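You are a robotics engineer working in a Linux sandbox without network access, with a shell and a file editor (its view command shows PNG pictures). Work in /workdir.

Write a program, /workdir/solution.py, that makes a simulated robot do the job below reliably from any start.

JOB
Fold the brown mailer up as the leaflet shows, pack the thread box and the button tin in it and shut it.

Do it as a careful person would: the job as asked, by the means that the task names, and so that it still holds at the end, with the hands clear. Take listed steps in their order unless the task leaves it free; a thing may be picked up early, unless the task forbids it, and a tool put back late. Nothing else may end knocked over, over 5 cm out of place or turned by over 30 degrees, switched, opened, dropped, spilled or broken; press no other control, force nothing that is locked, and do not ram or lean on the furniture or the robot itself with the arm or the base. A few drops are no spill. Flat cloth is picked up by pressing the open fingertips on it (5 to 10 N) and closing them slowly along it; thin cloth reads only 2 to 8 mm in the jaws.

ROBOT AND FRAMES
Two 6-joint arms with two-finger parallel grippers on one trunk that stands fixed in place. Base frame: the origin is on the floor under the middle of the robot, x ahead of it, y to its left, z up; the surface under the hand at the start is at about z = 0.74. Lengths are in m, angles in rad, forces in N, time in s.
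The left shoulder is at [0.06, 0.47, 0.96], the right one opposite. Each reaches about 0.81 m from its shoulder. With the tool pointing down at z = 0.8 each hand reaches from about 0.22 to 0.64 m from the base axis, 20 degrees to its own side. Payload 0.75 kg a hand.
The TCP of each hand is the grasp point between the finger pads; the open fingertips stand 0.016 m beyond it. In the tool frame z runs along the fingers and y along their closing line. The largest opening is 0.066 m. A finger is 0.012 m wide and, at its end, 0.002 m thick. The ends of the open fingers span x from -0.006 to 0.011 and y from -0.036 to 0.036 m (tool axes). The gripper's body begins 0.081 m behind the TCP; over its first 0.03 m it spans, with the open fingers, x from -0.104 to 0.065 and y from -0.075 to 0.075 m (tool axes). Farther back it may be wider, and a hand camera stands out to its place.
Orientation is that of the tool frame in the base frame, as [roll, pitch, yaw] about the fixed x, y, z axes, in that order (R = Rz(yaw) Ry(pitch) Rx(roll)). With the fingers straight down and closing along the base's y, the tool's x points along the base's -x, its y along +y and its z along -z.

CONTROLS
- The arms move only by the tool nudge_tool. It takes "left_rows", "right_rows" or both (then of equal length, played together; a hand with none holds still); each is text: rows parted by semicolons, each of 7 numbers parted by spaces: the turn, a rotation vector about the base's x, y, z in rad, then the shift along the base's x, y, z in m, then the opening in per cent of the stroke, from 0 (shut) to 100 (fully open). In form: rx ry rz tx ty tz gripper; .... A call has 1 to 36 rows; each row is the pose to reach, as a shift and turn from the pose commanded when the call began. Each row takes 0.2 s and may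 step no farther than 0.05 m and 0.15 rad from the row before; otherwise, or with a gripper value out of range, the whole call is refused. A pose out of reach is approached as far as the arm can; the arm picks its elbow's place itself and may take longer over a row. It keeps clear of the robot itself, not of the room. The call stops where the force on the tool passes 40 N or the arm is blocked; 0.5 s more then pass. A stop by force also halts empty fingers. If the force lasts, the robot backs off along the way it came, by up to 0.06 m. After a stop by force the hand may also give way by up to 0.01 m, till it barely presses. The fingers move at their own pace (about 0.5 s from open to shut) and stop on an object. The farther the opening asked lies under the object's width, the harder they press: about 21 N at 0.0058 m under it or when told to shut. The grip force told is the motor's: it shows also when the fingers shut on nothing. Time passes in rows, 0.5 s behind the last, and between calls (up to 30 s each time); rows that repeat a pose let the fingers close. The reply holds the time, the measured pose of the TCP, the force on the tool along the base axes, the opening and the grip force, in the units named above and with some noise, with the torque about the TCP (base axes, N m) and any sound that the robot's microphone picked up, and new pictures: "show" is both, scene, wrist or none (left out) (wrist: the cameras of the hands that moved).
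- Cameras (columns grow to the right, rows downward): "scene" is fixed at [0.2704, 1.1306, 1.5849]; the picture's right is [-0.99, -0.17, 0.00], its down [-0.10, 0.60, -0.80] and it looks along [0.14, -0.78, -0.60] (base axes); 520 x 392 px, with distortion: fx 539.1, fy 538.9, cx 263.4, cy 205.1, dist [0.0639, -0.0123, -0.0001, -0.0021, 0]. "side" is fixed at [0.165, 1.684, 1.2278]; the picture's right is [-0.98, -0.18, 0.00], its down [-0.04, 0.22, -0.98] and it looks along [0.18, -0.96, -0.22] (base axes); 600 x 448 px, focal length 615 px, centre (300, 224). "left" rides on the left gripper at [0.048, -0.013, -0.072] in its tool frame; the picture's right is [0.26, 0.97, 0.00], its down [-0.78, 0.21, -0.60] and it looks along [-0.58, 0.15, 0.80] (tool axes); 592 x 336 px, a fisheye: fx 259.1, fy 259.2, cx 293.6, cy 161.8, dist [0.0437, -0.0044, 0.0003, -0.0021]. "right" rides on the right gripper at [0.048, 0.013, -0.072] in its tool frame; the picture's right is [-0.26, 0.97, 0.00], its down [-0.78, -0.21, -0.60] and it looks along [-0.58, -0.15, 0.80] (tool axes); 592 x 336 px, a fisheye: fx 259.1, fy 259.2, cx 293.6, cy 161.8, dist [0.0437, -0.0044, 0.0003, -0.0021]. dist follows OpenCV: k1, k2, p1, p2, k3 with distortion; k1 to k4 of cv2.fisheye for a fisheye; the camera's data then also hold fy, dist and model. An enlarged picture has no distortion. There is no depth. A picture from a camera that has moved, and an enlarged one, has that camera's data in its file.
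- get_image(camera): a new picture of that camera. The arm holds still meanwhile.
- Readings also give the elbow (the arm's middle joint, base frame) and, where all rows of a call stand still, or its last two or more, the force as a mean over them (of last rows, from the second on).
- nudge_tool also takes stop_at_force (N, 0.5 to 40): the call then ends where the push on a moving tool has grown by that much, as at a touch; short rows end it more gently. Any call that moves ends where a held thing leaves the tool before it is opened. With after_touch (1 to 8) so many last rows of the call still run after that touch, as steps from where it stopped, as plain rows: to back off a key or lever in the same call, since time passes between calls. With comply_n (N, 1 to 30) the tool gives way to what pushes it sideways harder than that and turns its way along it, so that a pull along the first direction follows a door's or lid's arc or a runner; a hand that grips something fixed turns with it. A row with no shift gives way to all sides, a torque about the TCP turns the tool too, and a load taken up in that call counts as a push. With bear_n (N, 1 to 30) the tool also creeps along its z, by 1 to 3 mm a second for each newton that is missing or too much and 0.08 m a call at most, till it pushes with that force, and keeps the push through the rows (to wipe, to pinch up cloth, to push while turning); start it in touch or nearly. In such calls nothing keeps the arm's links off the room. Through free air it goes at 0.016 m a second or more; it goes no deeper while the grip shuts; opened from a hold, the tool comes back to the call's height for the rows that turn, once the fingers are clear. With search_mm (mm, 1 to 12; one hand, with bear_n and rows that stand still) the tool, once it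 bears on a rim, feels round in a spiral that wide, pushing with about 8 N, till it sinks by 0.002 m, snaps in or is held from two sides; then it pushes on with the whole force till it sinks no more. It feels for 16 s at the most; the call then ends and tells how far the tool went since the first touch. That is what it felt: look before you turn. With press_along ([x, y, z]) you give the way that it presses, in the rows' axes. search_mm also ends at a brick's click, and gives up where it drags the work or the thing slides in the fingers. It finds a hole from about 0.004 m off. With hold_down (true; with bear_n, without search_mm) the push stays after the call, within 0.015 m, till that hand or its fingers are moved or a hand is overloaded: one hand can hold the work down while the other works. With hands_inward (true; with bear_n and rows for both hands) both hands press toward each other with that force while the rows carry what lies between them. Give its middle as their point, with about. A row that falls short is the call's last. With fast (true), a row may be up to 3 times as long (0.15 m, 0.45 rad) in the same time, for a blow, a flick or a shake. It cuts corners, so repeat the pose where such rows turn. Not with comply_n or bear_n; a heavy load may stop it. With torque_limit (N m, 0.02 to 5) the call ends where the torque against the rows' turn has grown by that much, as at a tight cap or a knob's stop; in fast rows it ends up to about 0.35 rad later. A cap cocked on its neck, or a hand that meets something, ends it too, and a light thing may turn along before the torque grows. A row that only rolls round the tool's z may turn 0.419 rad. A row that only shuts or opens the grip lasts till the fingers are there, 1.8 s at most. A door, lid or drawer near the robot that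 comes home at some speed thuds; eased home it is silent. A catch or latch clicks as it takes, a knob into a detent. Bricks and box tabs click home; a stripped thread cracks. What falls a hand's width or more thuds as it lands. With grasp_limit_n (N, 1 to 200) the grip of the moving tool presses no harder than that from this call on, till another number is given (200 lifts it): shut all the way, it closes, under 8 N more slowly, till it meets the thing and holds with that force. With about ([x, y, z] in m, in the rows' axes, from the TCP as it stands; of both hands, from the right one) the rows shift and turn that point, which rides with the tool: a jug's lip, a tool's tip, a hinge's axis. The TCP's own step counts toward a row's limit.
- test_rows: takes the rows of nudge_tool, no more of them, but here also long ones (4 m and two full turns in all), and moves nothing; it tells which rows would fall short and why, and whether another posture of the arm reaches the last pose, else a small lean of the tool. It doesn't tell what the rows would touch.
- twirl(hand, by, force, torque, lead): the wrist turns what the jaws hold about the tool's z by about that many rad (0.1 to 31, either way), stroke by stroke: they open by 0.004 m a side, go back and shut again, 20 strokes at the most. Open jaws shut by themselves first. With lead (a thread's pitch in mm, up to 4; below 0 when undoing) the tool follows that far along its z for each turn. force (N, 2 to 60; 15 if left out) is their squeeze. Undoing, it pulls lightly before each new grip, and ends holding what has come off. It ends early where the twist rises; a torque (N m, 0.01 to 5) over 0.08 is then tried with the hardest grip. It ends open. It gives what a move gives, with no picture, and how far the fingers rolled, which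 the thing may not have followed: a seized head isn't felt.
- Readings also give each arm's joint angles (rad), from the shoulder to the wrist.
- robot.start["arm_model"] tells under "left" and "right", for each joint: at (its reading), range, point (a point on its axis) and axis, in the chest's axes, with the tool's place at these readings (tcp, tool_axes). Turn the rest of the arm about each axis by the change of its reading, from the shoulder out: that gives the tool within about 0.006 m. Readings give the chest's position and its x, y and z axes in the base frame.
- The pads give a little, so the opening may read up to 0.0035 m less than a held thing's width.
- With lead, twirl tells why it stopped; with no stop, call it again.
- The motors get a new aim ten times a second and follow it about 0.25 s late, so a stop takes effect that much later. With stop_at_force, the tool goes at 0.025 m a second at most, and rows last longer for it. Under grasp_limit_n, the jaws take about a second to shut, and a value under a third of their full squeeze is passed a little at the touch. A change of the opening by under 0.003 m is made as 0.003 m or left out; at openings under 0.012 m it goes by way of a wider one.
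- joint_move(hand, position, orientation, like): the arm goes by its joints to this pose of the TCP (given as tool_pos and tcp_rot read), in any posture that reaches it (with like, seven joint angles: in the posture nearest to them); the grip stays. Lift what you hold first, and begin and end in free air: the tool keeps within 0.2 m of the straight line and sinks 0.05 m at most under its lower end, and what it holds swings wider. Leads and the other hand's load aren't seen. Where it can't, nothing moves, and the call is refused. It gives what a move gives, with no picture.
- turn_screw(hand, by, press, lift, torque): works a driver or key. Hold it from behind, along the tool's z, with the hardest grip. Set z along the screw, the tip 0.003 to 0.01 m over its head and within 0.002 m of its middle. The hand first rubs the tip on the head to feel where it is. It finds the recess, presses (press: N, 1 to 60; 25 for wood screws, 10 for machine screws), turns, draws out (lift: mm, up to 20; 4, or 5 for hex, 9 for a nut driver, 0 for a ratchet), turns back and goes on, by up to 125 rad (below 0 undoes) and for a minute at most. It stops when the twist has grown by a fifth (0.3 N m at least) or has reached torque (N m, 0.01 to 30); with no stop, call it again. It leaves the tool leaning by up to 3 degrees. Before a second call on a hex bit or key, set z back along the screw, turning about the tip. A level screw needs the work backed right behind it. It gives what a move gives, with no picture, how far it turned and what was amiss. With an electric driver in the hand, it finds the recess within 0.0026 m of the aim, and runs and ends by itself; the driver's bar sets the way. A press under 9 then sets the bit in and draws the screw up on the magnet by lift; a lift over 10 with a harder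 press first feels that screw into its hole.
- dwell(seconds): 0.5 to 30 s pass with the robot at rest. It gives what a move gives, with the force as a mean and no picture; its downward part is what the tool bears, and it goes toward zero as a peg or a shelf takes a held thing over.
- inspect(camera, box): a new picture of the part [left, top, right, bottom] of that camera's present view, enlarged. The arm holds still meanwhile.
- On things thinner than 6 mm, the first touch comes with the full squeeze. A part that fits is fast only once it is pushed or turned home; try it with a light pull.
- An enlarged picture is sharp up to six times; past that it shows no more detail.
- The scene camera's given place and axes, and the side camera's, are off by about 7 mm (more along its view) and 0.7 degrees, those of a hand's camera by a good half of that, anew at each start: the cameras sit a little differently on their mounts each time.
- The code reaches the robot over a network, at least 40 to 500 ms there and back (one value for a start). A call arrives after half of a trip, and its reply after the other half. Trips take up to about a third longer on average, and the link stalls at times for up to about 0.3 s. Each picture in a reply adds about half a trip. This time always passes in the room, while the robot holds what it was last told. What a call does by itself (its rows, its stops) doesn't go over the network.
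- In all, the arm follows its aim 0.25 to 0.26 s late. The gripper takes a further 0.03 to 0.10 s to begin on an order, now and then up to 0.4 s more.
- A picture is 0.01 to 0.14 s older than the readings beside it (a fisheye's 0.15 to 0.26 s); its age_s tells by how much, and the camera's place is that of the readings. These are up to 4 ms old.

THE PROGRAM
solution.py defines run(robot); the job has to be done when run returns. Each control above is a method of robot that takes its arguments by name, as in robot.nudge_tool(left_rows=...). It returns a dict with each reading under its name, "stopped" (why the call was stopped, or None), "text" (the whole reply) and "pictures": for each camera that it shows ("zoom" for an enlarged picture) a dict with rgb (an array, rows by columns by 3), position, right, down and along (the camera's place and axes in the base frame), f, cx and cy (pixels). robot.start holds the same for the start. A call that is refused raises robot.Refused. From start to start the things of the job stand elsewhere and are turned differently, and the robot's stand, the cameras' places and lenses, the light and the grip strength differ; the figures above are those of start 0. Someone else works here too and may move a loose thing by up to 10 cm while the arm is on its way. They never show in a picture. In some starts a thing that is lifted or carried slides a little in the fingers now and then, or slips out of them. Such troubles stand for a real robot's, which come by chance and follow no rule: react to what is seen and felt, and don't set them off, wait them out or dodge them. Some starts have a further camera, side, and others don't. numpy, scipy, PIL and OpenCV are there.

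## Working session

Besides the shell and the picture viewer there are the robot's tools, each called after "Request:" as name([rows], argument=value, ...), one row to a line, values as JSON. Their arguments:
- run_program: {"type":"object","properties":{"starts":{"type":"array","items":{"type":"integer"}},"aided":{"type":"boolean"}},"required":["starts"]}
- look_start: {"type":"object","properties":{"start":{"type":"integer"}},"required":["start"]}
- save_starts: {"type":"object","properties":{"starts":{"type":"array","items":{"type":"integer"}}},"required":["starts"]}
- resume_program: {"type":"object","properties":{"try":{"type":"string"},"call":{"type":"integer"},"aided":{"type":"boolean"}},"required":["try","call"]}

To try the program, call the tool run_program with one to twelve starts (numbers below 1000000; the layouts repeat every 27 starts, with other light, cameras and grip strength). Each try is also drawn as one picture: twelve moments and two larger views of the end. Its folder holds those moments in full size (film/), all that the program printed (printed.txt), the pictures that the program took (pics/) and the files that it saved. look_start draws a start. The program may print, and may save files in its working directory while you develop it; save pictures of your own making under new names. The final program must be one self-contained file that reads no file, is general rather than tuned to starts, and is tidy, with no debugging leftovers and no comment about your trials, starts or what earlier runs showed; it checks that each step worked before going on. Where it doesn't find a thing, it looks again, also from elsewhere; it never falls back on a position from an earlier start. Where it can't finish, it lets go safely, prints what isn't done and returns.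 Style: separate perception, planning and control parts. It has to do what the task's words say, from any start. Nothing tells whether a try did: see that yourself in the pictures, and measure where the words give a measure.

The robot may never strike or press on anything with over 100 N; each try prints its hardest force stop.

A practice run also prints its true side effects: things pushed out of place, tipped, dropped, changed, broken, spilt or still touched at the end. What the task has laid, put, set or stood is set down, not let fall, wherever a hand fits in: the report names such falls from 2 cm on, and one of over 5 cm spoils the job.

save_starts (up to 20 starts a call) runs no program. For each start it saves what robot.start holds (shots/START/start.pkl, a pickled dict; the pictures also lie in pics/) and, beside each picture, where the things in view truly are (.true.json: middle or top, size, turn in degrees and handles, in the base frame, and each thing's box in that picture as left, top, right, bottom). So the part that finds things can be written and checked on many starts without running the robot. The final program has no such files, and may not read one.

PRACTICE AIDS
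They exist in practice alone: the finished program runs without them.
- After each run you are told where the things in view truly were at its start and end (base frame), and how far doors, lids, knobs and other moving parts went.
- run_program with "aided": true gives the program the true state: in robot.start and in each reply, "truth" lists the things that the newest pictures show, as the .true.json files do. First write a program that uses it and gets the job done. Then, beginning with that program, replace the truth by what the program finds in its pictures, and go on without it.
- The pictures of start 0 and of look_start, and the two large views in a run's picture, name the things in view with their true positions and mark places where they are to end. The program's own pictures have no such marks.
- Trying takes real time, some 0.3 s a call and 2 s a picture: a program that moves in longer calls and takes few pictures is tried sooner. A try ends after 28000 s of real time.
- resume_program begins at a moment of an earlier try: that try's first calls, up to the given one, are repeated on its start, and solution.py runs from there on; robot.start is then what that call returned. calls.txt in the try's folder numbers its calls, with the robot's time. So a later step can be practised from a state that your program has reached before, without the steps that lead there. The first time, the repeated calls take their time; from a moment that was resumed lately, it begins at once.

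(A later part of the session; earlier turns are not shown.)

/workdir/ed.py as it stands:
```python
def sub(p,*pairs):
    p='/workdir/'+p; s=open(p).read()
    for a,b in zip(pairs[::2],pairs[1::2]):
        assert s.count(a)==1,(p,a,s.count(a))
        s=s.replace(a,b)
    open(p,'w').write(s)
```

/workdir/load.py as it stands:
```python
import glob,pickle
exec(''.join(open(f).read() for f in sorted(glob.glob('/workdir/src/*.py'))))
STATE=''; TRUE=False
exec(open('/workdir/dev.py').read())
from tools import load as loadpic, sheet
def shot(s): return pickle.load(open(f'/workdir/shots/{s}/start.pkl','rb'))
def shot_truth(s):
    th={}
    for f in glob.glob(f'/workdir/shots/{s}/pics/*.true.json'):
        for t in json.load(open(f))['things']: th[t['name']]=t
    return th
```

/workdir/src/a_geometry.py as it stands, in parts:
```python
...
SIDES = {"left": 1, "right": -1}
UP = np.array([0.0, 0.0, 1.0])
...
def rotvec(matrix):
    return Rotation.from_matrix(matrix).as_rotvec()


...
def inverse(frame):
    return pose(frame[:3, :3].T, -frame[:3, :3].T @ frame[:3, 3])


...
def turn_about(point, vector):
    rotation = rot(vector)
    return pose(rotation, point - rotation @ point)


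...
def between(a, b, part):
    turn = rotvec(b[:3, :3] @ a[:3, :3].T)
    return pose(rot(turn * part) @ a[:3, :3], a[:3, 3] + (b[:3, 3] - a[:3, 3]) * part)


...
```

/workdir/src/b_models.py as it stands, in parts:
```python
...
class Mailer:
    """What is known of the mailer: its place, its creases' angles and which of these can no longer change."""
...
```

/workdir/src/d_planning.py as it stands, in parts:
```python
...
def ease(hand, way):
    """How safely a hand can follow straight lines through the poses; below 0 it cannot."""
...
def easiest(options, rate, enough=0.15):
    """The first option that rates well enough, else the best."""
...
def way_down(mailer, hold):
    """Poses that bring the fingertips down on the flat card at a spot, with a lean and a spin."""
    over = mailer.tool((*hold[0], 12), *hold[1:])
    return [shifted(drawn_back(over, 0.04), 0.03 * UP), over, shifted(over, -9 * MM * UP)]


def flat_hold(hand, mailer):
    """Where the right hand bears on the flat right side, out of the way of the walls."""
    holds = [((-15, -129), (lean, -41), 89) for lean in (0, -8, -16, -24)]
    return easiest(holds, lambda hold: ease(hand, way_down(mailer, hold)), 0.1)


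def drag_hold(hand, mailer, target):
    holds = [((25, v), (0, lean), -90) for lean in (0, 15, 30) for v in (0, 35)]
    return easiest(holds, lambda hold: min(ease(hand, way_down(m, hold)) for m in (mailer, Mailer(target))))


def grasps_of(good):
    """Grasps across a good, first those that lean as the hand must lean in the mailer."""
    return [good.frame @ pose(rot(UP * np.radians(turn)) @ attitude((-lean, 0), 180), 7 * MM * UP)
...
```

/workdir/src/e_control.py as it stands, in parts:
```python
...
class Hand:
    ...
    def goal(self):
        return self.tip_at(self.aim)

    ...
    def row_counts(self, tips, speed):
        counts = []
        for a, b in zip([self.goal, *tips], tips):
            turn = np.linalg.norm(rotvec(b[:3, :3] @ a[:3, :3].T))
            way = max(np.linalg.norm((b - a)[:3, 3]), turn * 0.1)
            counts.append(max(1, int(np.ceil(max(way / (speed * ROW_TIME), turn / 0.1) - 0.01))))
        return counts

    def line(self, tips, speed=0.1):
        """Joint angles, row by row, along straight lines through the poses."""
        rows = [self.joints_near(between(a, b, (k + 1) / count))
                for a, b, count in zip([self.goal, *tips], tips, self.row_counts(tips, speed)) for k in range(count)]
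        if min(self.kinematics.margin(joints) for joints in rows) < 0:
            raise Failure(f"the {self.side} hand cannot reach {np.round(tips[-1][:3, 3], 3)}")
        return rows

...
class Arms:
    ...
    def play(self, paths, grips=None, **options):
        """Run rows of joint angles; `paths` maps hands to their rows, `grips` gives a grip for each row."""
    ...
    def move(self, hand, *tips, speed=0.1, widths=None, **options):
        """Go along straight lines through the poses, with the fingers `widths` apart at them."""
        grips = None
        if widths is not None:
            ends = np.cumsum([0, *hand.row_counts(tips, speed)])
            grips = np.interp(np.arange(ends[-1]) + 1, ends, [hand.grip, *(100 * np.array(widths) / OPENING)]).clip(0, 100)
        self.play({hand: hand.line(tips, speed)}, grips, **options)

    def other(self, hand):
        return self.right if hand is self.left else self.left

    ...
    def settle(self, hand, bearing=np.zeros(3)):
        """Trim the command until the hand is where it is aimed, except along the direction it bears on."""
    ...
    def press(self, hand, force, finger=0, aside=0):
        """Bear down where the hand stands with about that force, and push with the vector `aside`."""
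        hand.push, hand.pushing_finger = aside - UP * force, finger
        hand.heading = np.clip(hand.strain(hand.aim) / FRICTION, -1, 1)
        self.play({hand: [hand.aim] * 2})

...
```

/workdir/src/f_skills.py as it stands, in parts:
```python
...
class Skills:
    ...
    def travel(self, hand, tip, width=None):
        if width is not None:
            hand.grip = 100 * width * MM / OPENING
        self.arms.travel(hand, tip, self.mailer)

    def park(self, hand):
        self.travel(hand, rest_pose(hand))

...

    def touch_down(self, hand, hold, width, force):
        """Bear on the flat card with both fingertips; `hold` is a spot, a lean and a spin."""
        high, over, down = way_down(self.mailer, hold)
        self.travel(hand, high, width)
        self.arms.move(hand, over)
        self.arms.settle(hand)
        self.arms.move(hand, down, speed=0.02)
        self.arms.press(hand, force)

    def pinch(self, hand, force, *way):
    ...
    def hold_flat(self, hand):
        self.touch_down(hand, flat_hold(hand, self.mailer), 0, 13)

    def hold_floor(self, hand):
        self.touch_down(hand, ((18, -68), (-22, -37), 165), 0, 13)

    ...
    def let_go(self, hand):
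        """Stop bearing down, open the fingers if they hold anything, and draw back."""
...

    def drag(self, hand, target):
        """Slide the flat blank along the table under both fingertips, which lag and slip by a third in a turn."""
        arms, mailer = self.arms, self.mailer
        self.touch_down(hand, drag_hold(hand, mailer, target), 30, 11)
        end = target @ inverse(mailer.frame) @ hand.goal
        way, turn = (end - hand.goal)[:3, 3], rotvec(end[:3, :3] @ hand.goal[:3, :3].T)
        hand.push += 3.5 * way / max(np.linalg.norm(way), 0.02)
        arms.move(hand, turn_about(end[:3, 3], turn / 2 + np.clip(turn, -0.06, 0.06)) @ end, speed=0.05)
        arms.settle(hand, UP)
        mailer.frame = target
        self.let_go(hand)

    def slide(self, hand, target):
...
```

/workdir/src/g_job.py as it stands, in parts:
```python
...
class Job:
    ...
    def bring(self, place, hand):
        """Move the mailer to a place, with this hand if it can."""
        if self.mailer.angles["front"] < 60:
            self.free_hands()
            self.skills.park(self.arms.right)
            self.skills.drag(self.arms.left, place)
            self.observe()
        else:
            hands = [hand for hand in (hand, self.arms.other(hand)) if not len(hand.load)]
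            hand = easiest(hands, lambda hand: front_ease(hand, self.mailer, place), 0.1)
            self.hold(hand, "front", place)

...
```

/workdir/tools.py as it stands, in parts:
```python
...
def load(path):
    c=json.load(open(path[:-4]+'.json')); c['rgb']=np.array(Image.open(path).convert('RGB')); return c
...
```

```bash
cd /workdir; cat lg2.py; python lg2.py 068_start2 left 36 82; cat dev.py; cat build.py; cat src/b_models.py | sed -n 1,274p
```

```text
import sys
from load import *
# lg2.py RUNPAT side from to : per-call fingertips in the mailer frame
np.set_printoptions(precision=1,suppress=True,linewidth=200)
d=glob.glob('runs/'+sys.argv[1])[0]; s=sys.argv[2]
log=pickle.load(open(d+'/log.pkl','rb')); H=Hand(s,shot(20)); c,o=pickle.load(open(d+'/ck_end.pkl','rb')); H=loadobj(o).arms.hands[s]
f=lambda T,w:' '.join('(%.0f %.0f %.1f)'%tuple(p) for p in apply(Mi@T,[[0,w/2,0],[0,-w/2,0]] if w>.012 else [[0,0,0]])*1000)
for e in log:
    r=e['r']
    if int(sys.argv[3])<=e['call']<=int(sys.argv[4]) and s+'_joint angles' in r:
        h=e['hands'][s]; H.read(r); H.aim=h['aim']; Mi=inverse(e['frame']); w=[x for x in e['where'] if x[0] not in('play','g','move','follow')]
        print(e['call'],w[-1][0][:9],''.join(m[0] for m in e['moved']),f(H.tip,H.width),'miss(%.0f %.0f %.0f)'%tuple(Mi[:3,:3]@(H.tip-H.goal)[:3,3]*1000),'F(%.0f %.0f %.0f)'%tuple(Mi[:3,:3]@H.force),'w%.1f g%.0f'%(H.width*1000,r[s+'_grip_force']),(r['stopped'] or '')[11:60],r.get('heard') or '')
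36 call r (-17 147 184.8) (-17 102 233.2) miss(3 0 -1) F(-6 1 1) w66.0 g0  
37 call l (39 -2 82.9) (9 -2 83.0) miss(-1 -2 1) F(-11 10 0) w30.0 g0  
38 call l (38 2 8.5) (8 2 8.5) miss(-2 2 -3) F(-0 1 4) w30.0 g0  
39 call l (37 1 7.8) (7 1 8.1) miss(-3 1 -4) F(1 -0 -7) w30.0 g0  
40 call l (40 -2 13.4) (10 -2 13.4) miss(0 -2 1) F(0 -1 -5) w30.0 g0  
41 call l (43 -3 7.8) (13 -3 7.4) miss(3 -3 5) F(-8 6 4) w30.0 g0  
42 call l (41 -2 0.9) (10 -2 0.9) miss(0 -2 -2) F(2 -2 12) w30.2 g1  
43 call l (33 207 1.3) (5 194 1.2) miss(1 10 -2) F(7 -6 3) w30.2 g0  
44 call l (33 206 1.7) (5 194 1.6) miss(1 10 -1) F(8 -4 5) w30.0 g0  
45 call l (33 207 1.4) (5 195 1.4) miss(2 11 -1) F(-8 5 13) w30.0 g0  
46 call l (35 -14 19.1) (6 -20 19.4) miss(-5 -17 1) F(0 -1 -7) w30.0 g0  
47 call l (34 -14 74.8) (4 -20 75.3) miss(-6 -17 2) F(1 -1 -7) w30.0 g0  
48 call l (13 148 183.0) (3 104 231.4) miss(-2 1 -3) F(10 1 -3) w66.0 g0  
49 call r (12 147 183.2) (2 103 231.8) miss(-3 0 -2) F(9 1 -2) w66.0 g0  
52 call r (-38 159 185.0) (-34 114 233.7) miss(-3 -1 -0) F(7 1 -2) w66.0 g0  
53 call l (42 -0 82.6) (12 -0 82.6) miss(2 -0 1) F(-10 3 3) w30.0 g0  
54 call l (39 2 8.6) (9 2 8.8) miss(-1 2 -3) F(1 -1 3) w30.0 g0  
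55 call l (38 -1 9.8) (8 -1 9.9) miss(-2 -1 -2) F(12 -5 -6) w30.0 g0  
56 call l (41 -2 14.0) (11 -1 14.1) miss(1 -1 2) F(-2 1 -6) w30.0 g0  
57 call l (45 -2 6.9) (15 -2 6.4) miss(5 -2 4) F(-2 1 4) w30.0 g0  
58 call l (41 -2 1.8) (11 -1 1.7) miss(1 -1 -1) F(12 -4 12) w30.0 g0  
59 call l (30 31 1.5) (3 17 1.4) miss(-3 1 -1) F(6 -8 10) w30.5 g2  
60 call l (33 40 1.7) (7 25 1.6) miss(1 10 -1) F(-9 0 9) w30.2 g1  
61 call l (34 42 1.1) (8 27 1.2) miss(2 12 -2) F(-11 2 10) w30.2 g1  
62 call l (40 -4 17.7) (11 -11 18.0) miss(0 -7 -0) F(0 -1 -7) w30.0 g0  
63 call l (39 -6 73.2) (10 -13 73.4) miss(-1 -9 1) F(0 -0 -6) w30.0 g0  
64 call l (13 148 183.0) (4 104 231.5) miss(-2 1 -3) F(11 0 -3) w66.0 g0  
65 call r (12 147 184.3) (3 104 232.9) miss(-2 1 -1) F(9 0 -3) w66.0 g0  
68 call r (-35 134 184.5) (-31 89 233.2) miss(-3 -0 -1) F(7 2 -2) w66.0 g0  
69 call l (42 -1 82.3) (12 -1 82.3) miss(2 -1 0) F(-10 3 2) w30.0 g0  
70 call l (39 1 10.3) (9 1 10.4) miss(-1 1 -2) F(2 0 4) w30.0 g0  
71 call l (38 1 1.7) (8 1 1.9) miss(-2 1 -1) F(1 -0 6) w30.0 g0  
72 call l (39 0 1.7) (9 1 1.8) miss(-1 1 -1) F(6 -1 18) w30.0 g0  
73 call l (34 1 1.5) (7 -14 1.6) miss(1 -2 -1) F(12 -1 14) w30.7 g2  
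74 call l (29 1 1.5) (2 -13 1.8) miss(-4 -2 -1) F(11 -2 5) w30.5 g1  
75 call l (30 1 1.3) (4 -13 1.5) miss(-3 -2 -2) F(-12 4 18) w29.3 g0  
76 call l (41 5 16.6) (11 -0 16.4) miss(1 2 -1) F(1 0 -7) w30.0 g0  
77 call l (42 4 71.6) (13 -1 71.3) miss(2 2 -1) F(1 -1 -6) w30.0 g0  
78 call l (13 147 182.6) (3 103 231.1) miss(-2 -0 -3) F(11 -0 -3) w66.0 g0  
79 call r (12 146 183.2) (2 103 231.8) miss(-3 -1 -2) F(9 0 -2) w66.0 g0  
82 call r (-20 134 183.5) (-19 89 232.2) miss(-2 -2 -2) F(7 1 -2) w66.0 g0  

# ---- development harness
import pickle, zlib, base64, json, traceback
np.set_printoptions(precision=1, suppress=True, linewidth=200)
class Spy:
    def __init__(s, robot, calls=0): s._r=robot; s.start=robot.start; s.Refused=robot.Refused; s.calls=calls; s.log=[]; s.obs=[]; s.truth={}; s.arms=None; s.t=0; s._t(robot.start)
    def _t(s,r):
        s.t=r.get('t',s.t)
        for t in r.get('truth',[]): s.truth[t['name'].replace('brown mailer ','')]=dict(t,call=s.calls)
    def __getattr__(s,n):
        f=getattr(s._r,n)
        def g(**kw):
            r=f(**kw); s.calls+=1; s._t(r)
            e=dict(call=s.calls,fn=n,kw={k:v for k,v in kw.items() if not k.endswith('rows')},moved=[k[:-5] for k in kw if k.endswith('rows')],r={k:v for k,v in r.items() if k!='pictures'},
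                   where=[(x.name,x.lineno) for x in traceback.extract_stack()[-8:-1]])
            if s.arms:
                e['hands']={k:dict(aim=h.aim.copy(),cmd=h.command.copy(),heading=h.heading.copy(),trim=h.trim.copy(),offsets=h.offsets.copy(),mount=h.mount.copy(),joints=h.joints.copy(),grip=h.grip) for k,h in s.arms.hands.items()}
                e['frame']=s.job.mailer.frame
            s.log.append(e)
            if r.get('heard'): say('  [%d] heard %s'%(s.calls,r['heard']))
            if r.get('stopped'): say('  [%d] %s'%(s.calls,'(left tool)' if 'left the tool' in r['stopped'] else r['stopped'][11:70]))
            return r
        return g
LOG=[]
def say(*a): LOG.append(' '.join(map(str,a)))
def checkpoint(job,name):
    A=job.arms; sp=A.robot; r=A.reply; A.robot=A.reply=None
    class P(pickle.Pickler):
        def reducer_override(s,o):
            if isinstance(o,type) and o.__name__ in CLASSES: return str,('@'+o.__name__,)
            if type(o).__name__ in CLASSES and not isinstance(o,type): return dict,(),None,None,iter([('@',type(o).__name__)]+list(o.__dict__.items()))
            return NotImplemented
    with open(f'ck_{name}.pkl','wb') as f: P(f).dump((sp.calls,job))
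    A.robot,A.reply=sp,r
CLASSES=('Job','Arms','Hand','Kinematics','Mailer','Good','Skills')
def loadobj(o,seen=None):
    seen={} if seen is None else seen
    if isinstance(o,(dict,list)) and id(o) in seen: return seen[id(o)]
    if isinstance(o,dict) and '@' in o:
        x=seen[id(o)]=object.__new__(globals()[o['@']]); x.__dict__.update({k:loadobj(v,seen) for k,v in o.items() if k!='@'}); return x
    if isinstance(o,dict): x=seen[id(o)]={}; x.update({k:loadobj(v,seen) for k,v in o.items()}); return x
    if isinstance(o,list): return [loadobj(v,seen) for v in o]
    return o
def begin(robot):
    if STATE:
        calls,o=pickle.loads(zlib.decompress(base64.b64decode(STATE))); job=loadobj(o); sp=Spy(robot,calls); job.arms.robot=sp
    else:
        sp=Spy(robot); job=Job(sp); job.cams={c:{k:v for k,v in d.items() if k!='rgb'} for c,d in robot.start['pictures'].items() if c in('scene','side')}; job.at=0
    sp.arms=job.arms; sp.job=job; return job
def sh(k): return ''.join(w[0] for w in k.split()).upper() if ' ' in k else k
TN={n:n+' wall' for n in('front','back','left outer','right outer','left inner','right inner')}
TN.update({'left top':'left wall top','right top':'right wall top','left wing':'left lid wing','right wing':'right lid wing','tuck':'tuck flap'})
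def fing(job,hand,tag=''):
    Mi=inverse(job.mailer.frame); w=hand.width/2+.0003
    f=lambda T:' '.join('(%.0f %.0f %.0f)'%tuple(p) for p in apply(Mi@T,[[0,w,0],[0,-w,0]] if w>.002 else [[0,0,0]])*1000)
    say(' ',hand.side[0],tag,f(hand.tip),'miss (%.0f %.0f %.0f)'%tuple(Mi[:3,:3]@(hand.tip-hand.goal)[:3,3]*1000),'w%.1f'%(hand.width*1000),'F(%.0f %.0f %.0f)'%tuple(Mi[:3,:3]@hand.force))
def zoom(job,c,half=.24,at=(0,0,.05)):
    p=Picture(dict(job.cams[c],rgb=np.zeros((4,4,3)))); P=apply(job.mailer.frame,at); px=p.project(P); r=p.focal[0]*half/np.linalg.norm(P-p.frame[:3,3])
    W,H=(520,392) if c=='scene' else (600,448)
    b=[int(max(0,px[0]-r)),int(max(0,px[1]-r*.75)),int(min(W,px[0]+r)),int(min(H,px[1]+r*.75))]
    return job.arms.robot.inspect(camera=c,box=b)['pictures']['zoom']
def fresh(job,c0): return {k:t for k,t in job.arms.robot.truth.items() if t['call']>c0}
def angles_of(T): return {n:T[TN.get(n,n)]['now'] for n in PANELS if TN.get(n,n) in T}
def line(T,only=None):
    m=T.get('brown mailer')
    return ('(%.0f %.0f %.0f y%.0f t%.0f) '%(*np.array(m['centre'])*1000,m['yaw']+90,m['tilt']) if m else '(?) ')+' '.join('%s=%.0f'%(sh(n),a) for n,a in angles_of(T).items() if (only is None and abs(a)>2) or (only and only(n,a)))
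def snap(job,cams=('side','scene'),half=.17,at=(0,0,.05),tag=''):
    c0=job.arms.robot.calls
    for c in cams:
        if c in job.cams: zoom(job,c,half,at)
    say('  S[%d]'%job.arms.robot.calls,tag,line(fresh(job,c0)))
def jpeg(a): return cv2.imencode('.png',np.asarray(a,np.uint8))[1].tobytes()
look0=Arms.look
def look(self,hand):
    name=hand.side
    raw={}; P=Picture.__init__
    def init(s,data,frame=None): raw.update(data); P(s,data,frame)
    Picture.__init__=init
    try: p=look0(self,hand)
    finally: Picture.__init__=P
    p.raw=dict(raw,rgb=jpeg(raw['rgb']),name=name); return p
Arms.look=look
def record(job,pictures,kind,changed,T):
    sp=job.arms.robot
    sp.obs.append(dict(call=sp.calls,kind=kind,changed=changed,step=job.at,frame=job.mailer.frame.copy(),angles=dict(job.mailer.angles),fixed=set(job.mailer.fixed),truth=T,holder=job.holder and job.holder.side,
        pics=[(p.raw,p.frame) for p in pictures],hands={k:(h.joints.copy(),h.width,h.offsets) for k,h in job.arms.hands.items()}))
def since(job,n):
    sp=job.arms.robot; return fresh(job,[e['call'] for e in sp.log if e['fn']=='get_image'][-n]-1)
measure0,note0,recover0,track0,locate0=Job.measure,Job.note,Job.recover,track,locate
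LAST={}
def track(*a): LAST['t']=track0(*a); return LAST['t']
def measure(job,pictures,changed,enough):
    sp=job.arms.robot; T=since(job,len(pictures)); record(job,pictures,'mailer',changed,T); old=dict(job.mailer.angles)
    ok=measure0(job,pictures,changed,enough); m,q=LAST['t']; t=T.get('brown mailer'); A=angles_of(T); yaw=np.degrees(rotvec(m.frame[:3,:3])[2]); few=len(changed)<9
    say(' O[%d] q%.2f (%.0f %.0f y%.0f)'%(sp.calls,q,*m.frame[:2,3]*1000,yaw),'d(%.0f %.0f %.0f)'%(*(m.frame[:2,3]-t['centre'][:2])*1000,yaw-t['yaw']-90) if t else '','t%.0f'%t['tilt'] if t and t['tilt']>2 else '',
        ' '.join('%s=%.0f/%s'%(sh(n),a,'%.0f'%A[n] if n in A else '?') for n,a in m.angles.items() if (few and n in changed) or abs(a-old[n])>4 or abs(a-A.get(n,a))>5))
    return ok
def note(job,good,pictures):
    ok=q=note0(job,good,pictures); T=since(job,len(pictures)); record(job,pictures,'good',good.name,T); t=T.get(good.name); f=good.frame
    say(' G[%d]'%job.arms.robot.calls,good.name,'q%.2f'%q,'' if good.frame is None else 'uv(%.0f %.0f)'%tuple(job.place_in_mailer(good)[:2]),
        '' if t is None else 'z%.0f t%.0f'%(t['centre'][2]*1000,t['tilt']),'' if t is None or f is None else 'd(%.0f %.0f %.0f)'%(*(f[:2,3]-t['centre'][:2])*1000,0 if good.round else (np.degrees(rotvec(f[:3,:3])[2])-t['yaw']+90)%180-90))
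    return ok
def trouble(e): return '%s %s'%(str(e)[:90],' '.join('%s:%d'%(f.name,f.lineno) for f in traceback.extract_tb(e.__traceback__)[1:] if f.name not in('play','move','follow','line')))
def recover(job,changed):
    import sys; e=sys._getframe(1).f_locals.get('trouble'); say(' RECOVER[%d]'%job.arms.robot.calls,trouble(e) if isinstance(e,Exception) else e)
    if STRICT: raise RuntimeError('strict')
    recover0(job,changed)
STRICT=False
Job.measure,Job.note,Job.recover=measure,note,recover
Hand.anchored=True; Mailer.fixed=set()
def tell(n):
    f=getattr(Skills,n)
    def g(s,*a): say('  >',n,'[%d]'%s.arms.robot.calls); return f(s,*a)
    setattr(Skills,n,g)
for n in ('stroke_side','hold_ear','loosen_side','lay_wing_back','drag','put_back'): tell(n)
def go(job,last=99):
    if job.places is None: job.survey(); job.observe()
    S=job.steps()
    for k,s in enumerate(S):
        if job.at<=k<=last:
            job.at=k; checkpoint(job,'%02d'%k); say('#%d [%d] t%.0f %s'%(k,job.arms.robot.calls,job.arms.robot.t,s[0])); job.carry_out(s,S[k-1] if k else None); job.at=k+1
    if last==99: job.clear_hands()
def run(robot):
    job=begin(robot); out='DONE'
    try: experiment(job)
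    except Exception as e: out='FAILURE %s %s'%(type(e).__name__,trouble(e)); say(out)
    checkpoint(job,'end'); pickle.dump(job.arms.robot.log,open('log.pkl','wb')); pickle.dump(job.arms.robot.obs,open('obs.pkl','wb'))
    open('say.txt','w').write('\n'.join(LOG)+'\n'); print('step',job.at,out[:200])
import sys,glob,zlib,base64,pickle
# build.py final | build.py exp.py [checkpoint.pkl] [-t (truth in place of perception)]
true='-t' in sys.argv; a=[x for x in sys.argv if x!='-t']
src=''.join(open(f).read() for f in sorted(glob.glob('src/*.py')))
if a[1]!='final':
    st=''
    if len(a)>2:
        b=open(a[2],'rb').read(); st=base64.b64encode(zlib.compress(b)).decode(); print('resume at call',pickle.loads(b)[0])
    src+='\nTRUE=%r\nSTATE=%r\n'%(true,st)+open('dev.py').read()+open(a[1]).read()
compile(src,'solution.py','exec')
open('solution.py','w').write(src.rstrip()+'\n')
# ---------------------------------------------------------------- models

CARD = 3 * MM
OPENING = 0.066
FULL_GRIP = 200  # the grasp limit that is none
TIP = np.array([2.5, 0, 17]) * MM  # middle between the fingertips, in the tool frame


class Panel:
    """A stiff panel of the blank. The mailer's frame has its origin in the middle of the
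    floor panel, x toward the lid and y to the left; a positive angle folds a panel up."""

    def __init__(self, parent, pivot, outward, outline, creases):
        self.parent = parent
        self.pivot = np.append(pivot, 0) * MM
        self.outward = np.append(outward, 0).astype(float)
        self.axis = np.cross(self.outward, UP)
        self.outline = np.c_[outline, np.zeros(len(outline))] * MM
        self.creases = creases  # indices of the outline's sides that are no cut edges


def mailer_panels():
    def both(half):
        return half + [(x, -y) for x, y in half[::-1]]

    def across(half):
        return half + [(-x, y) for x, y in half[::-1]]

    panels = {
        "floor": Panel(None, (0, 0), (0, 0), both([(-51.5, 88.2), (51.5, 88.2)]), {0, 1, 2, 3}),
        "front": Panel("floor", (-51.5, 0), (-1, 0),
                       both([(-101, 3), (-104, 8), (-110.5, 10), (-110.5, 85.5), (-51.5, 85.5)]), {3, 4, 5}),
        "back": Panel("floor", (51.5, 0), (1, 0), both([(51.5, 85.5), (110.4, 85.5)]), {0, 1, 2, 3}),
        "lid": Panel("back", (110.4, 0), (1, 0), both([(110.4, 77.5), (210.2, 77.5)]), {0, 1, 2, 3}),
        "tuck": Panel("lid", (210.2, 0), (1, 0),
                      both([(210.2, 72.7), (241, 72.6), (249.5, 70.9), (256.4, 66), (261.2, 59), (262.9, 51)]), {11}),
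    }
    ear = [(55, 84.8), (55, 128.5), (58.5, 132), (93, 132), (107, 108), (108.5, 84.8)]
    wing = [(113.5, 76.8), (113.8, 83), (119.6, 97.3), (135, 112.8), (155, 126.6), (186, 126.6), (203.7, 76.8)]
    for side, s in SIDES.items():
        def add(name, parent, y, outline, creases):
            panels[f"{side} {name}"] = Panel(parent, (0, s * y), (0, s), [(a, s * b) for a, b in outline], creases)

        add("outer", "floor", 88.2, across([(53, 88.2), (53, 147.2)]), {1, 3})
        add("top", f"{side} outer", 147.2, across([(49, 147.2), (49, 154.2)]), {1, 3})
        add("inner", f"{side} top", 154.2, across([(49, 154.2), (46, 211.3), (10, 211.3), (10, 214.3)]), {2, 3, 4, 7})
        add("front ear", "front", 84.8, [(-a, b) for a, b in ear], {5})
        add("back ear", "back", 84.8, ear, {5})
        add("wing", "lid", 76.8, wing, {6})
    return panels


PANELS = mailer_panels()
CREASES = list(PANELS)[1:]  # each is named for the panel that it turns
FLAPS = [name for name in CREASES if name.endswith(("ear", "wing", "tuck"))]


def panel_frames(angles):
    """Where each panel's part of the flat blank has gone, for crease angles in degrees."""
    frames = {}
    for name, panel in PANELS.items():
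        if panel.parent is None:
            frames[name] = np.eye(4)
        else:
            turn = turn_about(panel.pivot, panel.axis * np.radians(angles.get(name, 0.0)))
            frames[name] = frames[panel.parent] @ turn
    return frames


def rim_samples(panel, spacing=4 * MM):
    """Points along a panel's outline, their outward normals, and whether they lie on a cut edge."""
    ring, points, normals, cut = panel.outline, [], [], []
    sense = np.sign(np.cross(ring, np.roll(ring, -1, 0))[:, 2].sum())
    for i, (a, b) in enumerate(zip(ring, np.roll(ring, -1, 0))):
        count = max(1, int(np.linalg.norm(b - a) / spacing))
        points += [a + (b - a) * (k + 0.5) / count for k in range(count)]
        normals += [sense * np.cross(unit(b - a), UP)] * count
        cut += [i not in panel.creases and count > 1] * count
    return np.array(points), np.array(normals), np.array(cut)


RIM, RIM_NORMALS, RIM_CUT = (np.concatenate(parts) for parts in zip(*map(rim_samples, PANELS.values())))
RIM_PANEL = np.repeat(np.arange(len(PANELS)), [len(rim_samples(panel)[0]) for panel in PANELS.values()])


def inside_outline(outline, points):
    x, y = points[..., 0, None], points[..., 1, None]
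    (x0, y0), (x1, y1) = outline[:, :2].T, np.roll(outline, -1, 0)[:, :2].T
    crosses = ((y0 > y) != (y1 > y)) & (x < x0 + (y - y0) * (x1 - x0) / (y1 - y0 + 1e-15))
    return crosses.sum(-1) % 2 == 1


def panel_distance(name, frame, points):
    """Distance of points from a panel whose part of the flat blank has gone to `frame`."""
    local, ring = apply(inverse(frame), points), PANELS[name].outline[:, :2]
    sides, offsets = np.roll(ring, -1, 0) - ring, local[:, None, :2] - ring
    along = np.clip((offsets * sides).sum(-1) / (sides ** 2).sum(-1), 0, 1)
    aside = np.linalg.norm(offsets - along[..., None] * sides, axis=-1).min(1) * ~inside_outline(ring, local)
    return np.hypot(aside, local[:, 2]) - CARD / 2


def blank_border():
    """Samples of the flat blank's outer border, on its upper face."""
    free = RIM_CUT & ~np.any([inside_outline(p.outline, RIM + 5 * MM * RIM_NORMALS) for p in PANELS.values()], axis=0)
    return RIM[free] + UP * CARD / 2, RIM_NORMALS[free]


def finger_border():
    """Points and tangents of the open fingers' ends, as the hand's own camera sees them."""
    near, far, outer = np.array([[7.5, 33.3, 17.2], [-2.4, 33.3, 17.2], [7.5, 35.5, 17.2]]) * MM
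    up_outer, up_far = np.array([0.208, 0.41, -1]), np.array([-0.348, 0.093, -1])
    rise, part = np.arange(3, 36, 2)[:, None] * MM, np.linspace(0.2, 0.8, 6)[:, None]
    points = np.vstack([outer + rise * up_outer, near + part * (far - near), far + rise * up_far])
    tangents = unit(np.vstack([0 * rise - up_outer, 0 * part + far - near, 0 * rise + up_far]))
    mirror = np.array([1, -1, 1])
    return np.vstack([points, points * mirror]), np.vstack([tangents, -tangents * mirror])


def frustum(low, high):
    """A lattice through a solid between two rectangles, each (height behind the fingertips,
    least x, most x, least y, most y) in mm, in the axes of the tool."""
    def spread(a, b):
        return np.linspace(a, b, int(abs(b - a) / 18) + 2)

    points = []
    for height in spread(low[0], high[0]):
        _, x0, x1, y0, y1 = np.add(low, np.subtract(high, low) * (height - low[0]) / (high[0] - low[0]))
        points += [(x, y, -height) for x in spread(x0, x1) for y in spread(y0, y1)]
    return np.array(points) * MM


FINGER = np.vstack([frustum((0, -5, 5, 0, 2.5), (62, -28, 18, 6, 27)), frustum((70, -26, 16, 6, 27), (80, -23, 14, 6, 27))])
PALM = [frustum((86, -30, 25, -76, 76), (116, -30, 25, -76, 76)), frustum((130, -37, 28, -26, 26), (225, -37, 28, -28, 28)),
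        frustum((113, -112, -64, -22, 22), (158, -102, -32, -22, 22)), frustum((80, 38, 64, -25, 25), (105, 25, 60, -25, 25))]


def hand_parts(tip, width):
    """Points of a hand's convex parts; the two fingers come first."""
    finger = FINGER + [0, width / 2, 0]
    return [apply(tip, part) for part in (finger, finger * [1, -1, 1], *PALM)]


def hand_points(tip, width):
    return np.vstack(hand_parts(tip, width))


def platform_distance(points):
    """Distance of points from the robot's own platform, which overhangs the table."""
    return np.hypot(np.maximum(points[:, 0] - 0.175, 0), np.maximum(points[:, 2] - 0.835, 0)).min()


class Mailer:
    """What is known of the mailer: its place, its creases' angles and which of these can no longer change."""

    def __init__(self, frame, angles=None, fixed=()):
        self.frame, self.angles, self.fixed = frame, dict(angles or dict.fromkeys(CREASES, 0.0)), set(fixed)

    def lock(self, side):
        """A side has clicked home, which also holds its ears and both walls."""
        panels = {"outer": 90, "top": 84, "inner": 96, "front ear": 90, "back ear": 90}
        held = {"front": 89, "back": 90, **{f"{side} {panel}": angle for panel, angle in panels.items()}}
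        self.angles.update(held)
        self.fixed.update(held)

    def varied(self, change):
        """The mailer shifted along its x and y in mm, then turned and with each crease folded on in degrees."""
        frame = self.frame @ flat_pose(change[0] * MM, change[1] * MM, np.radians(change[2]), 0)
        return Mailer(frame, {name: self.angles[name] + more for name, more in zip(CREASES, change[3:])}, self.fixed)

    def points(self, flat, panels):
        """Where points of the flat blank are now; `panels` numbers the panel of each."""
        frames = (self.frame @ np.array(list(panel_frames(self.angles).values())))[panels]
        return (frames[:, :3, :3] @ flat[..., None])[..., 0] + frames[:, :3, 3]

    def tool(self, point, lean=(0, 0), spin=0, finger=0.0):
        """A tool pose from a point in mm and an attitude in the mailer's frame; the point
        is that of the spot `finger` mm along the closing line from between the fingertips."""
        return self.frame @ pose(attitude(lean, spin), np.asarray(point, float) * MM) @ pose(position=(0, -finger * MM, 0))

    def moved_with(self, name, before, after):
        """A mailer whose frame has moved as a panel does between two sets of angles."""
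        return Mailer(self.frame @ panel_frames(after)[name] @ inverse(panel_frames(before)[name]))

    def covers(self, points, eye):
        """Which of the points lie behind a panel, as seen from `eye`."""
        covered = np.zeros(len(points), bool)
        for name, frame in panel_frames(self.angles).items():
            start, ends = (apply(inverse(self.frame @ frame), p) for p in (eye, points))
            part = start[2] / (start[2] - ends[:, 2] + 1e-12)
            before = (part > 0) & (part < 1 - 4 * MM / np.linalg.norm(ends - start, axis=1))
            covered |= before & inside_outline(PANELS[name].outline, start + part[:, None] * (ends - start))
        return covered

    def distance(self, points):
        frames = panel_frames(self.angles)
        return np.min([panel_distance(name, self.frame @ frames[name], points) for name in PANELS], axis=0)


class Good:
    """A thing to pack. Its frame is in the middle of its underside, with x along its length."""

    def __init__(self, name, size, colour, round_):
        self.name, self.size, self.colour, self.round = name, np.array(size) * MM, colour, round_
        self.frame = None
        turns = np.radians(np.arange(0, 360, 15))
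        ring = np.c_[np.cos(turns), np.sin(turns)]
        if not round_:
            ring /= np.abs(ring).max(1, keepdims=True)
        self.rims = np.array([(x / 2, y / 2, z) for x, y in ring for z in (0, 1)]) * self.size

    def fills(self, width):
        return abs(width - self.size[1]) < 5 * MM


class Kinematics:
    """One arm's six joints. Poses are those of the TCP as the motors read it."""

    JOINTS = [0, 1, 3, 4, 5, 6]

    def __init__(self, start, side):
        model = start["arm_model"][side]
        axes, origin = np.array(start["chest axes"]), np.array(start["chest position"])
        self.home = np.array(model["at"])[self.JOINTS]
        self.limits = np.array(model["range"])[self.JOINTS]
        self.points = np.array(model["point"])[self.JOINTS] @ axes + origin
        self.axes = unit(np.array(model["axis"])[self.JOINTS] @ axes)
        rotation = Rotation.from_matrix((np.array(model["tool_axes"]) @ axes).T).as_matrix()
        self.tool = pose(rotation, np.array(model["tcp"]) @ axes + origin)
        self.upright, self.points, self.axes = self.chain(np.zeros(6))
        self.tool, self.home = self.upright, np.zeros(6)
        self.shoulder, elbow, wrist = self.points[[1, 2, 4]]
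        self.upper, self.fore = np.linalg.norm(elbow - self.shoulder), np.linalg.norm(wrist - elbow)
        self.crook = np.arctan2(*(elbow - self.shoulder)[[0, 2]])
        self.wrist = apply(inverse(self.upright), wrist)

    def chain(self, joints):
        frame, points, axes = np.eye(4), [], []
        for point, axis, angle in zip(self.points, self.axes, joints - self.home):
            points.append(apply(frame, point))
            axes.append(frame[:3, :3] @ axis)
            frame = frame @ turn_about(point, axis * angle)
        return frame @ self.tool, np.array(points), np.array(axes)

    def forward(self, joints):
        return self.chain(joints)[0]

    def jacobian(self, joints):
        tool, points, axes = self.chain(joints)
        return np.vstack([np.cross(axes, tool[:3, 3] - points).T, axes.T])

    def solve(self, tool):
        """Joint angles for a pose, elbow up and wrist bent down; None if it is too far."""
        reach = apply(tool, self.wrist) - self.shoulder
        span = np.linalg.norm(reach)
        if not 0.1 < span < self.upper + self.fore - 2 * MM:
            return None
        azimuth, dip = np.arctan2(reach[1], reach[0]), np.arccos(reach[2] / span)
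        upper = dip - np.arccos((self.upper ** 2 + span ** 2 - self.fore ** 2) / (2 * self.upper * span))
        fore = dip + np.arccos((self.fore ** 2 + span ** 2 - self.upper ** 2) / (2 * self.fore * span))
        rest = (rot(UP * azimuth) @ rot([0, fore, 0])).T @ tool[:3, :3] @ self.upright[:3, :3].T
        roll, bend = np.arctan2(rest[1, 2], rest[0, 2]), np.arccos(np.clip(rest[2, 2], -1, 1))
        spin = np.arctan2(rest[2, 1], -rest[2, 0])
        sense = np.sign(self.axes[:, 2])
        return np.array([sense[0] * azimuth, upper - self.crook, fore - upper + self.crook,
                         sense[3] * roll, bend, sense[5] * spin])

    def margin(self, joints):
        """How far a posture is from the joints' ends and from a straight wrist or elbow."""
        if joints is None:
            return -1.0
        ends = min((joints - self.limits[:, 0]).min(), (self.limits[:, 1] - joints).min())
        return min(ends, joints[4] - 0.08, joints[2] - self.crook - 0.15)
```

```bash
cd /workdir; python lg2.py 068_start4 left 64 71; grep -n "force" runs/068_start10/say.txt | cut -c1-200; python - <<'E'
import json,glob
for s in (2,4,10):
    seen={}
    for f in glob.glob(f'shots/{s}/pics/*.true.json'):
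        d=json.load(open(f)); d=d if isinstance(d,list) else d.get('things',d)
        for t in d:
            if 'mailer ' not in t['name']: seen[t['name']]=t
    print(s,[(n,[round(x*1000) for x in t.get('centre',t.get('top'))],[round(x*1000) for x in t['size']]) for n,t in seen.items()])
E
cat dry.py
```

```text
64 call r (-17 145 186.7) (-16 101 235.3) miss(-3 -1 1) F(6 2 -2) w65.9 g0  
65 call l (40 -1 82.9) (10 -1 82.8) miss(0 -1 1) F(-6 3 2) w30.0 g0  
66 call l (38 1 9.7) (8 1 9.7) miss(-2 1 -2) F(2 -0 4) w30.0 g0  
67 call l (40 -1 12.1) (10 -1 12.2) miss(-0 -1 0) F(-7 3 2) w30.0 g0  
68 call l (42 -2 4.6) (12 -2 4.5) miss(2 -2 1) F(-4 3 4) w30.0 g0  
69 call l (40 -1 0.9) (10 -1 1.2) miss(-0 -1 -2) F(0 -1 1) w30.0 g0 row 2 (left hand): the force on the tool passed i 
70 call  (40 -1 0.9) (10 -1 1.2) miss(0 0 -0) F(3 -0 9) w30.2 g0  
71 call  (40 -1 0.9) (10 -1 1.2) miss(0 0 -0) F(2 -1 10) w30.2 g1  
40:  [281] row 2 (left hand): the force on the tool passed its limit a
41: RECOVER[283] stopped in row 2 (left hand): the force on the tool passed its limit at 40 N (the readings prepare:1810 bring:1796 g:2104 drag:1322 touch_down:1255 press:1210
2 [('brown mailer', [368, 34, 741], [176, 103, 3]), ('thread box', [501, -337, 753], [80, 46, 18]), ('button tin', [419, -312, 752], [53, 53, 17]), ('goods tray', [462, -325, 746], [130, 190, 12])]
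4 [('brown mailer', [240, 123, 741], [176, 103, 3]), ('thread box', [361, -181, 753], [80, 46, 18]), ('button tin', [276, -179, 752], [53, 53, 17]), ('goods tray', [321, -181, 746], [130, 190, 12])]
10 [('brown mailer', [298, 212, 741], [176, 103, 3]), ('thread box', [484, -131, 753], [80, 46, 18]), ('button tin', [400, -120, 752], [53, 53, 17])]
# dry.py layouts... [-f] [-v]: kinematic dry run of the whole job with ideal outcomes; prints tight joint margins and close approaches
from sim import *
import sys, inspect as I
EXPECT={'nudge_back':{'back':83}}
def wrapskill(n):
    f=getattr(Skills,n)
    def g(s,hand,*a):
        r=f(s,hand,*a); A=s.mailer.angles; A.update(EXPECT.get(n,{})); d=hand.side
        if n=='fold_ear': A['back']=72
        if n=='fold_back': A['left wing']=8
        if n=='stroke_side' and (d=='left' or '-e' not in sys.argv or JOB.hold_kind=='ear'): s.arms.clicks+=1
        if n=='stroke_side': A['back']=89
        if n=='push_left': JOB.goods[0].frame=s.mailer.frame@pose(position=(0,.044,0))
        return r
    setattr(Skills,n,g)
for n in [*EXPECT,'fold_back','fold_ear','stroke_side','push_left']: wrapskill(n)
class Fake:
    calls=0; Refused=KeyError; t=0
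    def __init__(s,st): s.start=st
    def rep(s):
        r={'stopped':None,'text':''}
        for k,h in JOB.arms.hands.items():
            w=h.grip*OPENING/100
            fs={f.function:f.frame for f in I.stack(0)}
            if w==0 and 'pack' in fs and k=='right': w=fs['pack'].f_locals['good'].size[1]
            if 'prise_front' in fs and k=='left': w=.065
            r[k+'_joint angles']=np.insert(h.aim,2,0); r[k+'_gripper_width']=max(w,.002); r[k+'_ft_force']=[0,0,0]; r[k+'_grip_force']=0
        return r
    def __getattr__(s,n): return lambda **kw: s.rep()
class NoPic:
    def cut_off(s,e): return s
Arms.look=lambda s,n:NoPic(); Job.note=lambda *a:1; Arms.look_over_scene=lambda s:None; Job.find=lambda *a:None; Job.measure=lambda *a:True; Job.sees=lambda *a:True
def rec(job,changed): raise sys._getframe(1).f_locals['trouble']
Job.recover=rec
play0=Arms.play; T=[0]; SEEN={}
def play(self,paths,grips=None,**kw):
    st=[f for f in I.stack(0)[1:] if f.function not in('move','set_grip','press','settle','follow','pinch','touch_down','slip_under','g')]
    tr=st[0].function=='travel'; where=[f for f in st if f.function!='travel'][0]; M=JOB.mailer
    for h,p in paths.items():
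        o=self.other(h); m=min(h.kinematics.margin(q) for q in p); T[0]+=.2*len(p)+.8
        sub=p[::max(1,len(p)//5)]+p[-1:]; c={}; g=99
        if '-c' in sys.argv:
            g=min(hand_gap((h.side,h.tip_at(q),h.grip*.66),(o.side,o.goal,o.grip*.66)) for q in sub)
            for q in sub:
                for k,d in contacts(h.side,h.tip_at(q),h.grip*.66,M.frame,M.angles,4).items():
                    if k[0][0]!='f' or '-f' in sys.argv or tr: c[k]=min(d,c.get(k,99))
        if m<.1 or g<15 or c: print(' ',JOB.at,where.function,where.lineno,'T' if tr else '',h.side,'margin %.2f gap %.0f'%(m,g),fmt(c))
    play0(self,paths,grips,**kw)
Arms.play=play
for n in [int(a) for a in sys.argv[1:] if a[0]!='-']:
    t=shot_truth(n); JOB=job=Job(Fake(shot(n))); m=t['brown mailer']; job.mailer.frame=place(*m['centre'][:2],m['yaw']+90); job.places=work_places(m['centre'][0]-.1,.7415); T[0]=0
    for g in job.goods: x=t[g.name]; g.frame=flat_pose(*x['centre'][:2],np.radians(x['yaw']),.744)
    for h in job.arms.hands.values(): h.aim=h.joints=h.joints_for(rest_pose(h)); h.command=h.kinematics.forward(h.aim)
    try:
        job.at=-1; job.observe()
        for job.at,s in enumerate(job.steps()): job.carry_out(s)
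        print(n,'done %.0f s'%T[0])
    except Failure as e:
        import traceback; print(n,'FAILURE step',job.at,e,[(f.name,f.lineno) for f in traceback.extract_tb(e.__traceback__)][2:])
```

```bash
cd /workdir; cp -r src src_bak12
python - <<'E'
from ed import sub
sub('src/d_planning.py','''def drag_hold(hand, mailer, target):
    holds = [((25, v), (0, lean), -90) for lean in (0, 15, 30) for v in (0, 35)]
    return easiest(holds, lambda hold: min(ease(hand, way_down(m, hold)) for m in (mailer, Mailer(target))))
''','''def drag_hold(hand, mailer, target):
    """Where a hand can bear on its own side of the flat blank, all the way to the target."""
    side = SIDES[hand.side]
    spots = [(25, 120), (25, 60), (25, 0)] if side > 0 else [(25, -130), (25, -185), (-25, -185)]
    holds = [(spot, (back, aside * side), -89 * side) for spot in spots for back in (0, 12, -12, -24) for aside in (10, 25, 41)]
    return easiest(holds, lambda hold: min(ease(hand, way_down(m, hold)) for m in (mailer, Mailer(target))))
''')
sub('src/f_skills.py','''    def touch_down(self, hand, hold, width, force):
        """Bear on the flat card with both fingertips; `hold` is a spot, a lean and a spin."""
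        high, over, down = way_down(self.mailer, hold)
        self.travel(hand, high, width)
        self.arms.move(hand, over)
        self.arms.settle(hand)
        self.arms.move(hand, down, speed=0.02)
        self.arms.press(hand, force)
''','''    def touch_down(self, hand, hold, force):
        """Bear on the flat card with the shut fingers; `hold` is a spot, a lean and a spin."""
        high, over, down = way_down(self.mailer, hold)
        self.travel(hand, high, 0)
        self.arms.move(hand, over)
        self.arms.settle(hand)
        self.arms.move(hand, down, speed=0.02)
        self.arms.press(hand, force / 2)
        self.arms.press(hand, force)
''','self.touch_down(hand, flat_hold(hand, self.mailer), 0, 13)','self.touch_down(hand, flat_hold(hand, self.mailer), 13)',
'self.touch_down(hand, ((18, -68), (-22, -37), 165), 0, 13)','self.touch_down(hand, ((18, -68), (-22, -37), 165), 13)',
'''    def drag(self, hand, target):
        """Slide the flat blank along the table under both fingertips, which lag and slip by a third in a turn."""
        arms, mailer = self.arms, self.mailer
        self.touch_down(hand, drag_hold(hand, mailer, target), 30, 11)
        end = target @ inverse(mailer.frame) @ hand.goal
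        way, turn = (end - hand.goal)[:3, 3], rotvec(end[:3, :3] @ hand.goal[:3, :3].T)
        hand.push += 3.5 * way / max(np.linalg.norm(way), 0.02)
        arms.move(hand, turn_about(end[:3, 3], turn / 2 + np.clip(turn, -0.06, 0.06)) @ end, speed=0.05)
        arms.settle(hand, UP)
        mailer.frame = target
        self.let_go(hand)
''','''    def drag(self, target):
        """Slide the flat blank along the table under the fingertips; it takes both hands to turn it."""
        arms, mailer, ends = self.arms, self.mailer, {}
        for hand in arms.hands.values():
            try:
                hold = drag_hold(hand, mailer, target)
            except Failure:
                self.park(hand)
            else:
                self.touch_down(hand, hold, 9)
                ends[hand] = target @ inverse(mailer.frame) @ hand.goal
        for hand, end in ends.items():
            way = (end - hand.goal)[:3, 3]
            hand.push += 2 * way / max(np.linalg.norm(way), 0.02)
        arms.move_together(ends, 0.05)
        mailer.frame = target
        for hand in ends:
            self.let_go(hand)
''')
sub('src/e_control.py','''    def other(self, hand):''','''    def move_together(self, tips, speed):
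        """Take hands along straight lines to their poses, in step."""
        count = max(hand.row_counts([tip], speed)[0] for hand, tip in tips.items())
        self.play({hand: hand.line([between(hand.goal, tip, (k + 1) / count) for k in range(count)], 2 * speed)
                   for hand, tip in tips.items()})

    def other(self, hand):''')
sub('src/g_job.py','''            self.skills.park(self.arms.right)
            self.skills.drag(self.arms.left, place)
''','''            self.skills.drag(place)
''')
E
cat sim.py | head -40; cat load.py | head -30
```

```text
from load import *
from scipy.spatial import cKDTree, ConvexHull
def surf(V,step=3.):
    V=np.array(V,float); H=ConvexHull(V); out=[]
    for s in H.simplices:
        a,b,c=V[s]; n=int(max(np.linalg.norm(b-a),np.linalg.norm(c-a),np.linalg.norm(c-b))/step)+1
        out+=[a+(b-a)*i/n+(c-a)*j/n for i in range(n+1) for j in range(n+1-i)]
    P=np.array(out); _,k=np.unique(np.round(P/step*1.3),axis=0,return_index=True); return np.vstack([V,P[k]])
def slab(*levels): return [(x-2.5,y,-h) for h,xs,ys in levels for x in xs for y in ys]
FING=surf(slab((0,(-2.4,7.5),(.3,2.5)),(62,(-26,20),(6,27)),(86,(-20,16),(6,27))),2.)
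BODY={'rail':surf(slab((86,(-27,27),(-76,76)),(116,(-27,27),(-76,76))),5),'motor':surf(slab((116,(-35,30),(-25,25)),(225,(-35,30),(-28,28))),7),
      'd405':surf(slab((113,(-110,-62),(-22,22)),(158,(-100,-30),(-22,22))),6)}
CAM={s:surf(slab((80,(40,66),(-13*k-12,-13*k+12)),(105,(27,62),(-13*k-12,-13*k+12))),5) for s,k in SIDES.items()}
def parts(side,tip,w):
    P={'f+':FING+[0,w/2,0],'f-':(FING+[0,w/2,0])*[1,-1,1],'cam':CAM[side],**BODY}
    return {k:apply(tip,v*MM) for k,v in P.items()}
def arm_points(hand,q):
    _,pts,_=hand.kinematics.chain(q); return np.linspace(pts[2],pts[4],12)
def panel_dist(name,frame,P):
    q=apply(inverse(frame),P); o=PANELS[name].outline[:,:2]; a=o; d=np.roll(o,-1,0)-o
    t=np.clip(((q[:,None,:2]-a)*d).sum(-1)/(d*d).sum(-1),0,1); e=np.linalg.norm(q[:,None,:2]-a-t[...,None]*d,axis=-1).min(1)
    e=np.where(inside_outline(PANELS[name].outline,q),0,e); z=np.abs(q[:,2])-.0015
    return np.where(e>0,np.hypot(e,np.maximum(z,0)),z)
def platform_dist(P):
    return np.hypot(np.maximum(P[:,0]-.17,0),np.maximum(P[:,2]-.833,0)+np.maximum(.785-P[:,2],0)).min()
def contacts(side,tip,w,frame,angles,limit=6,skip=()):
    out={}; F=panel_frames(angles)
    for k,P in parts(side,tip,w).items():
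        z=(P[:,2].min()-TABLE_Z)*1000
        if z<limit and k[0]!='f': out[k,'table']=z
        d=platform_dist(P)*1000
        if d<12: out[k,'PLAT']=d
        c=P.mean(0); r=np.linalg.norm(P-c,axis=1).max()
        for n in PANELS:
            if n in skip: continue
            f=frame@F[n]
            if panel_dist(n,f,c[None])[0]>r+limit*MM: continue
            d=panel_dist(n,f,P).min()*1000
            if d<limit: out[k,n]=d
    return out
import glob,pickle
exec(''.join(open(f).read() for f in sorted(glob.glob('/workdir/src/*.py'))))
STATE=''; TRUE=False
exec(open('/workdir/dev.py').read())
from tools import load as loadpic, sheet
def shot(s): return pickle.load(open(f'/workdir/shots/{s}/start.pkl','rb'))
def shot_truth(s):
    th={}
    for f in glob.glob(f'/workdir/shots/{s}/pics/*.true.json'):
        for t in json.load(open(f))['things']: th[t['name']]=t
    return th
```

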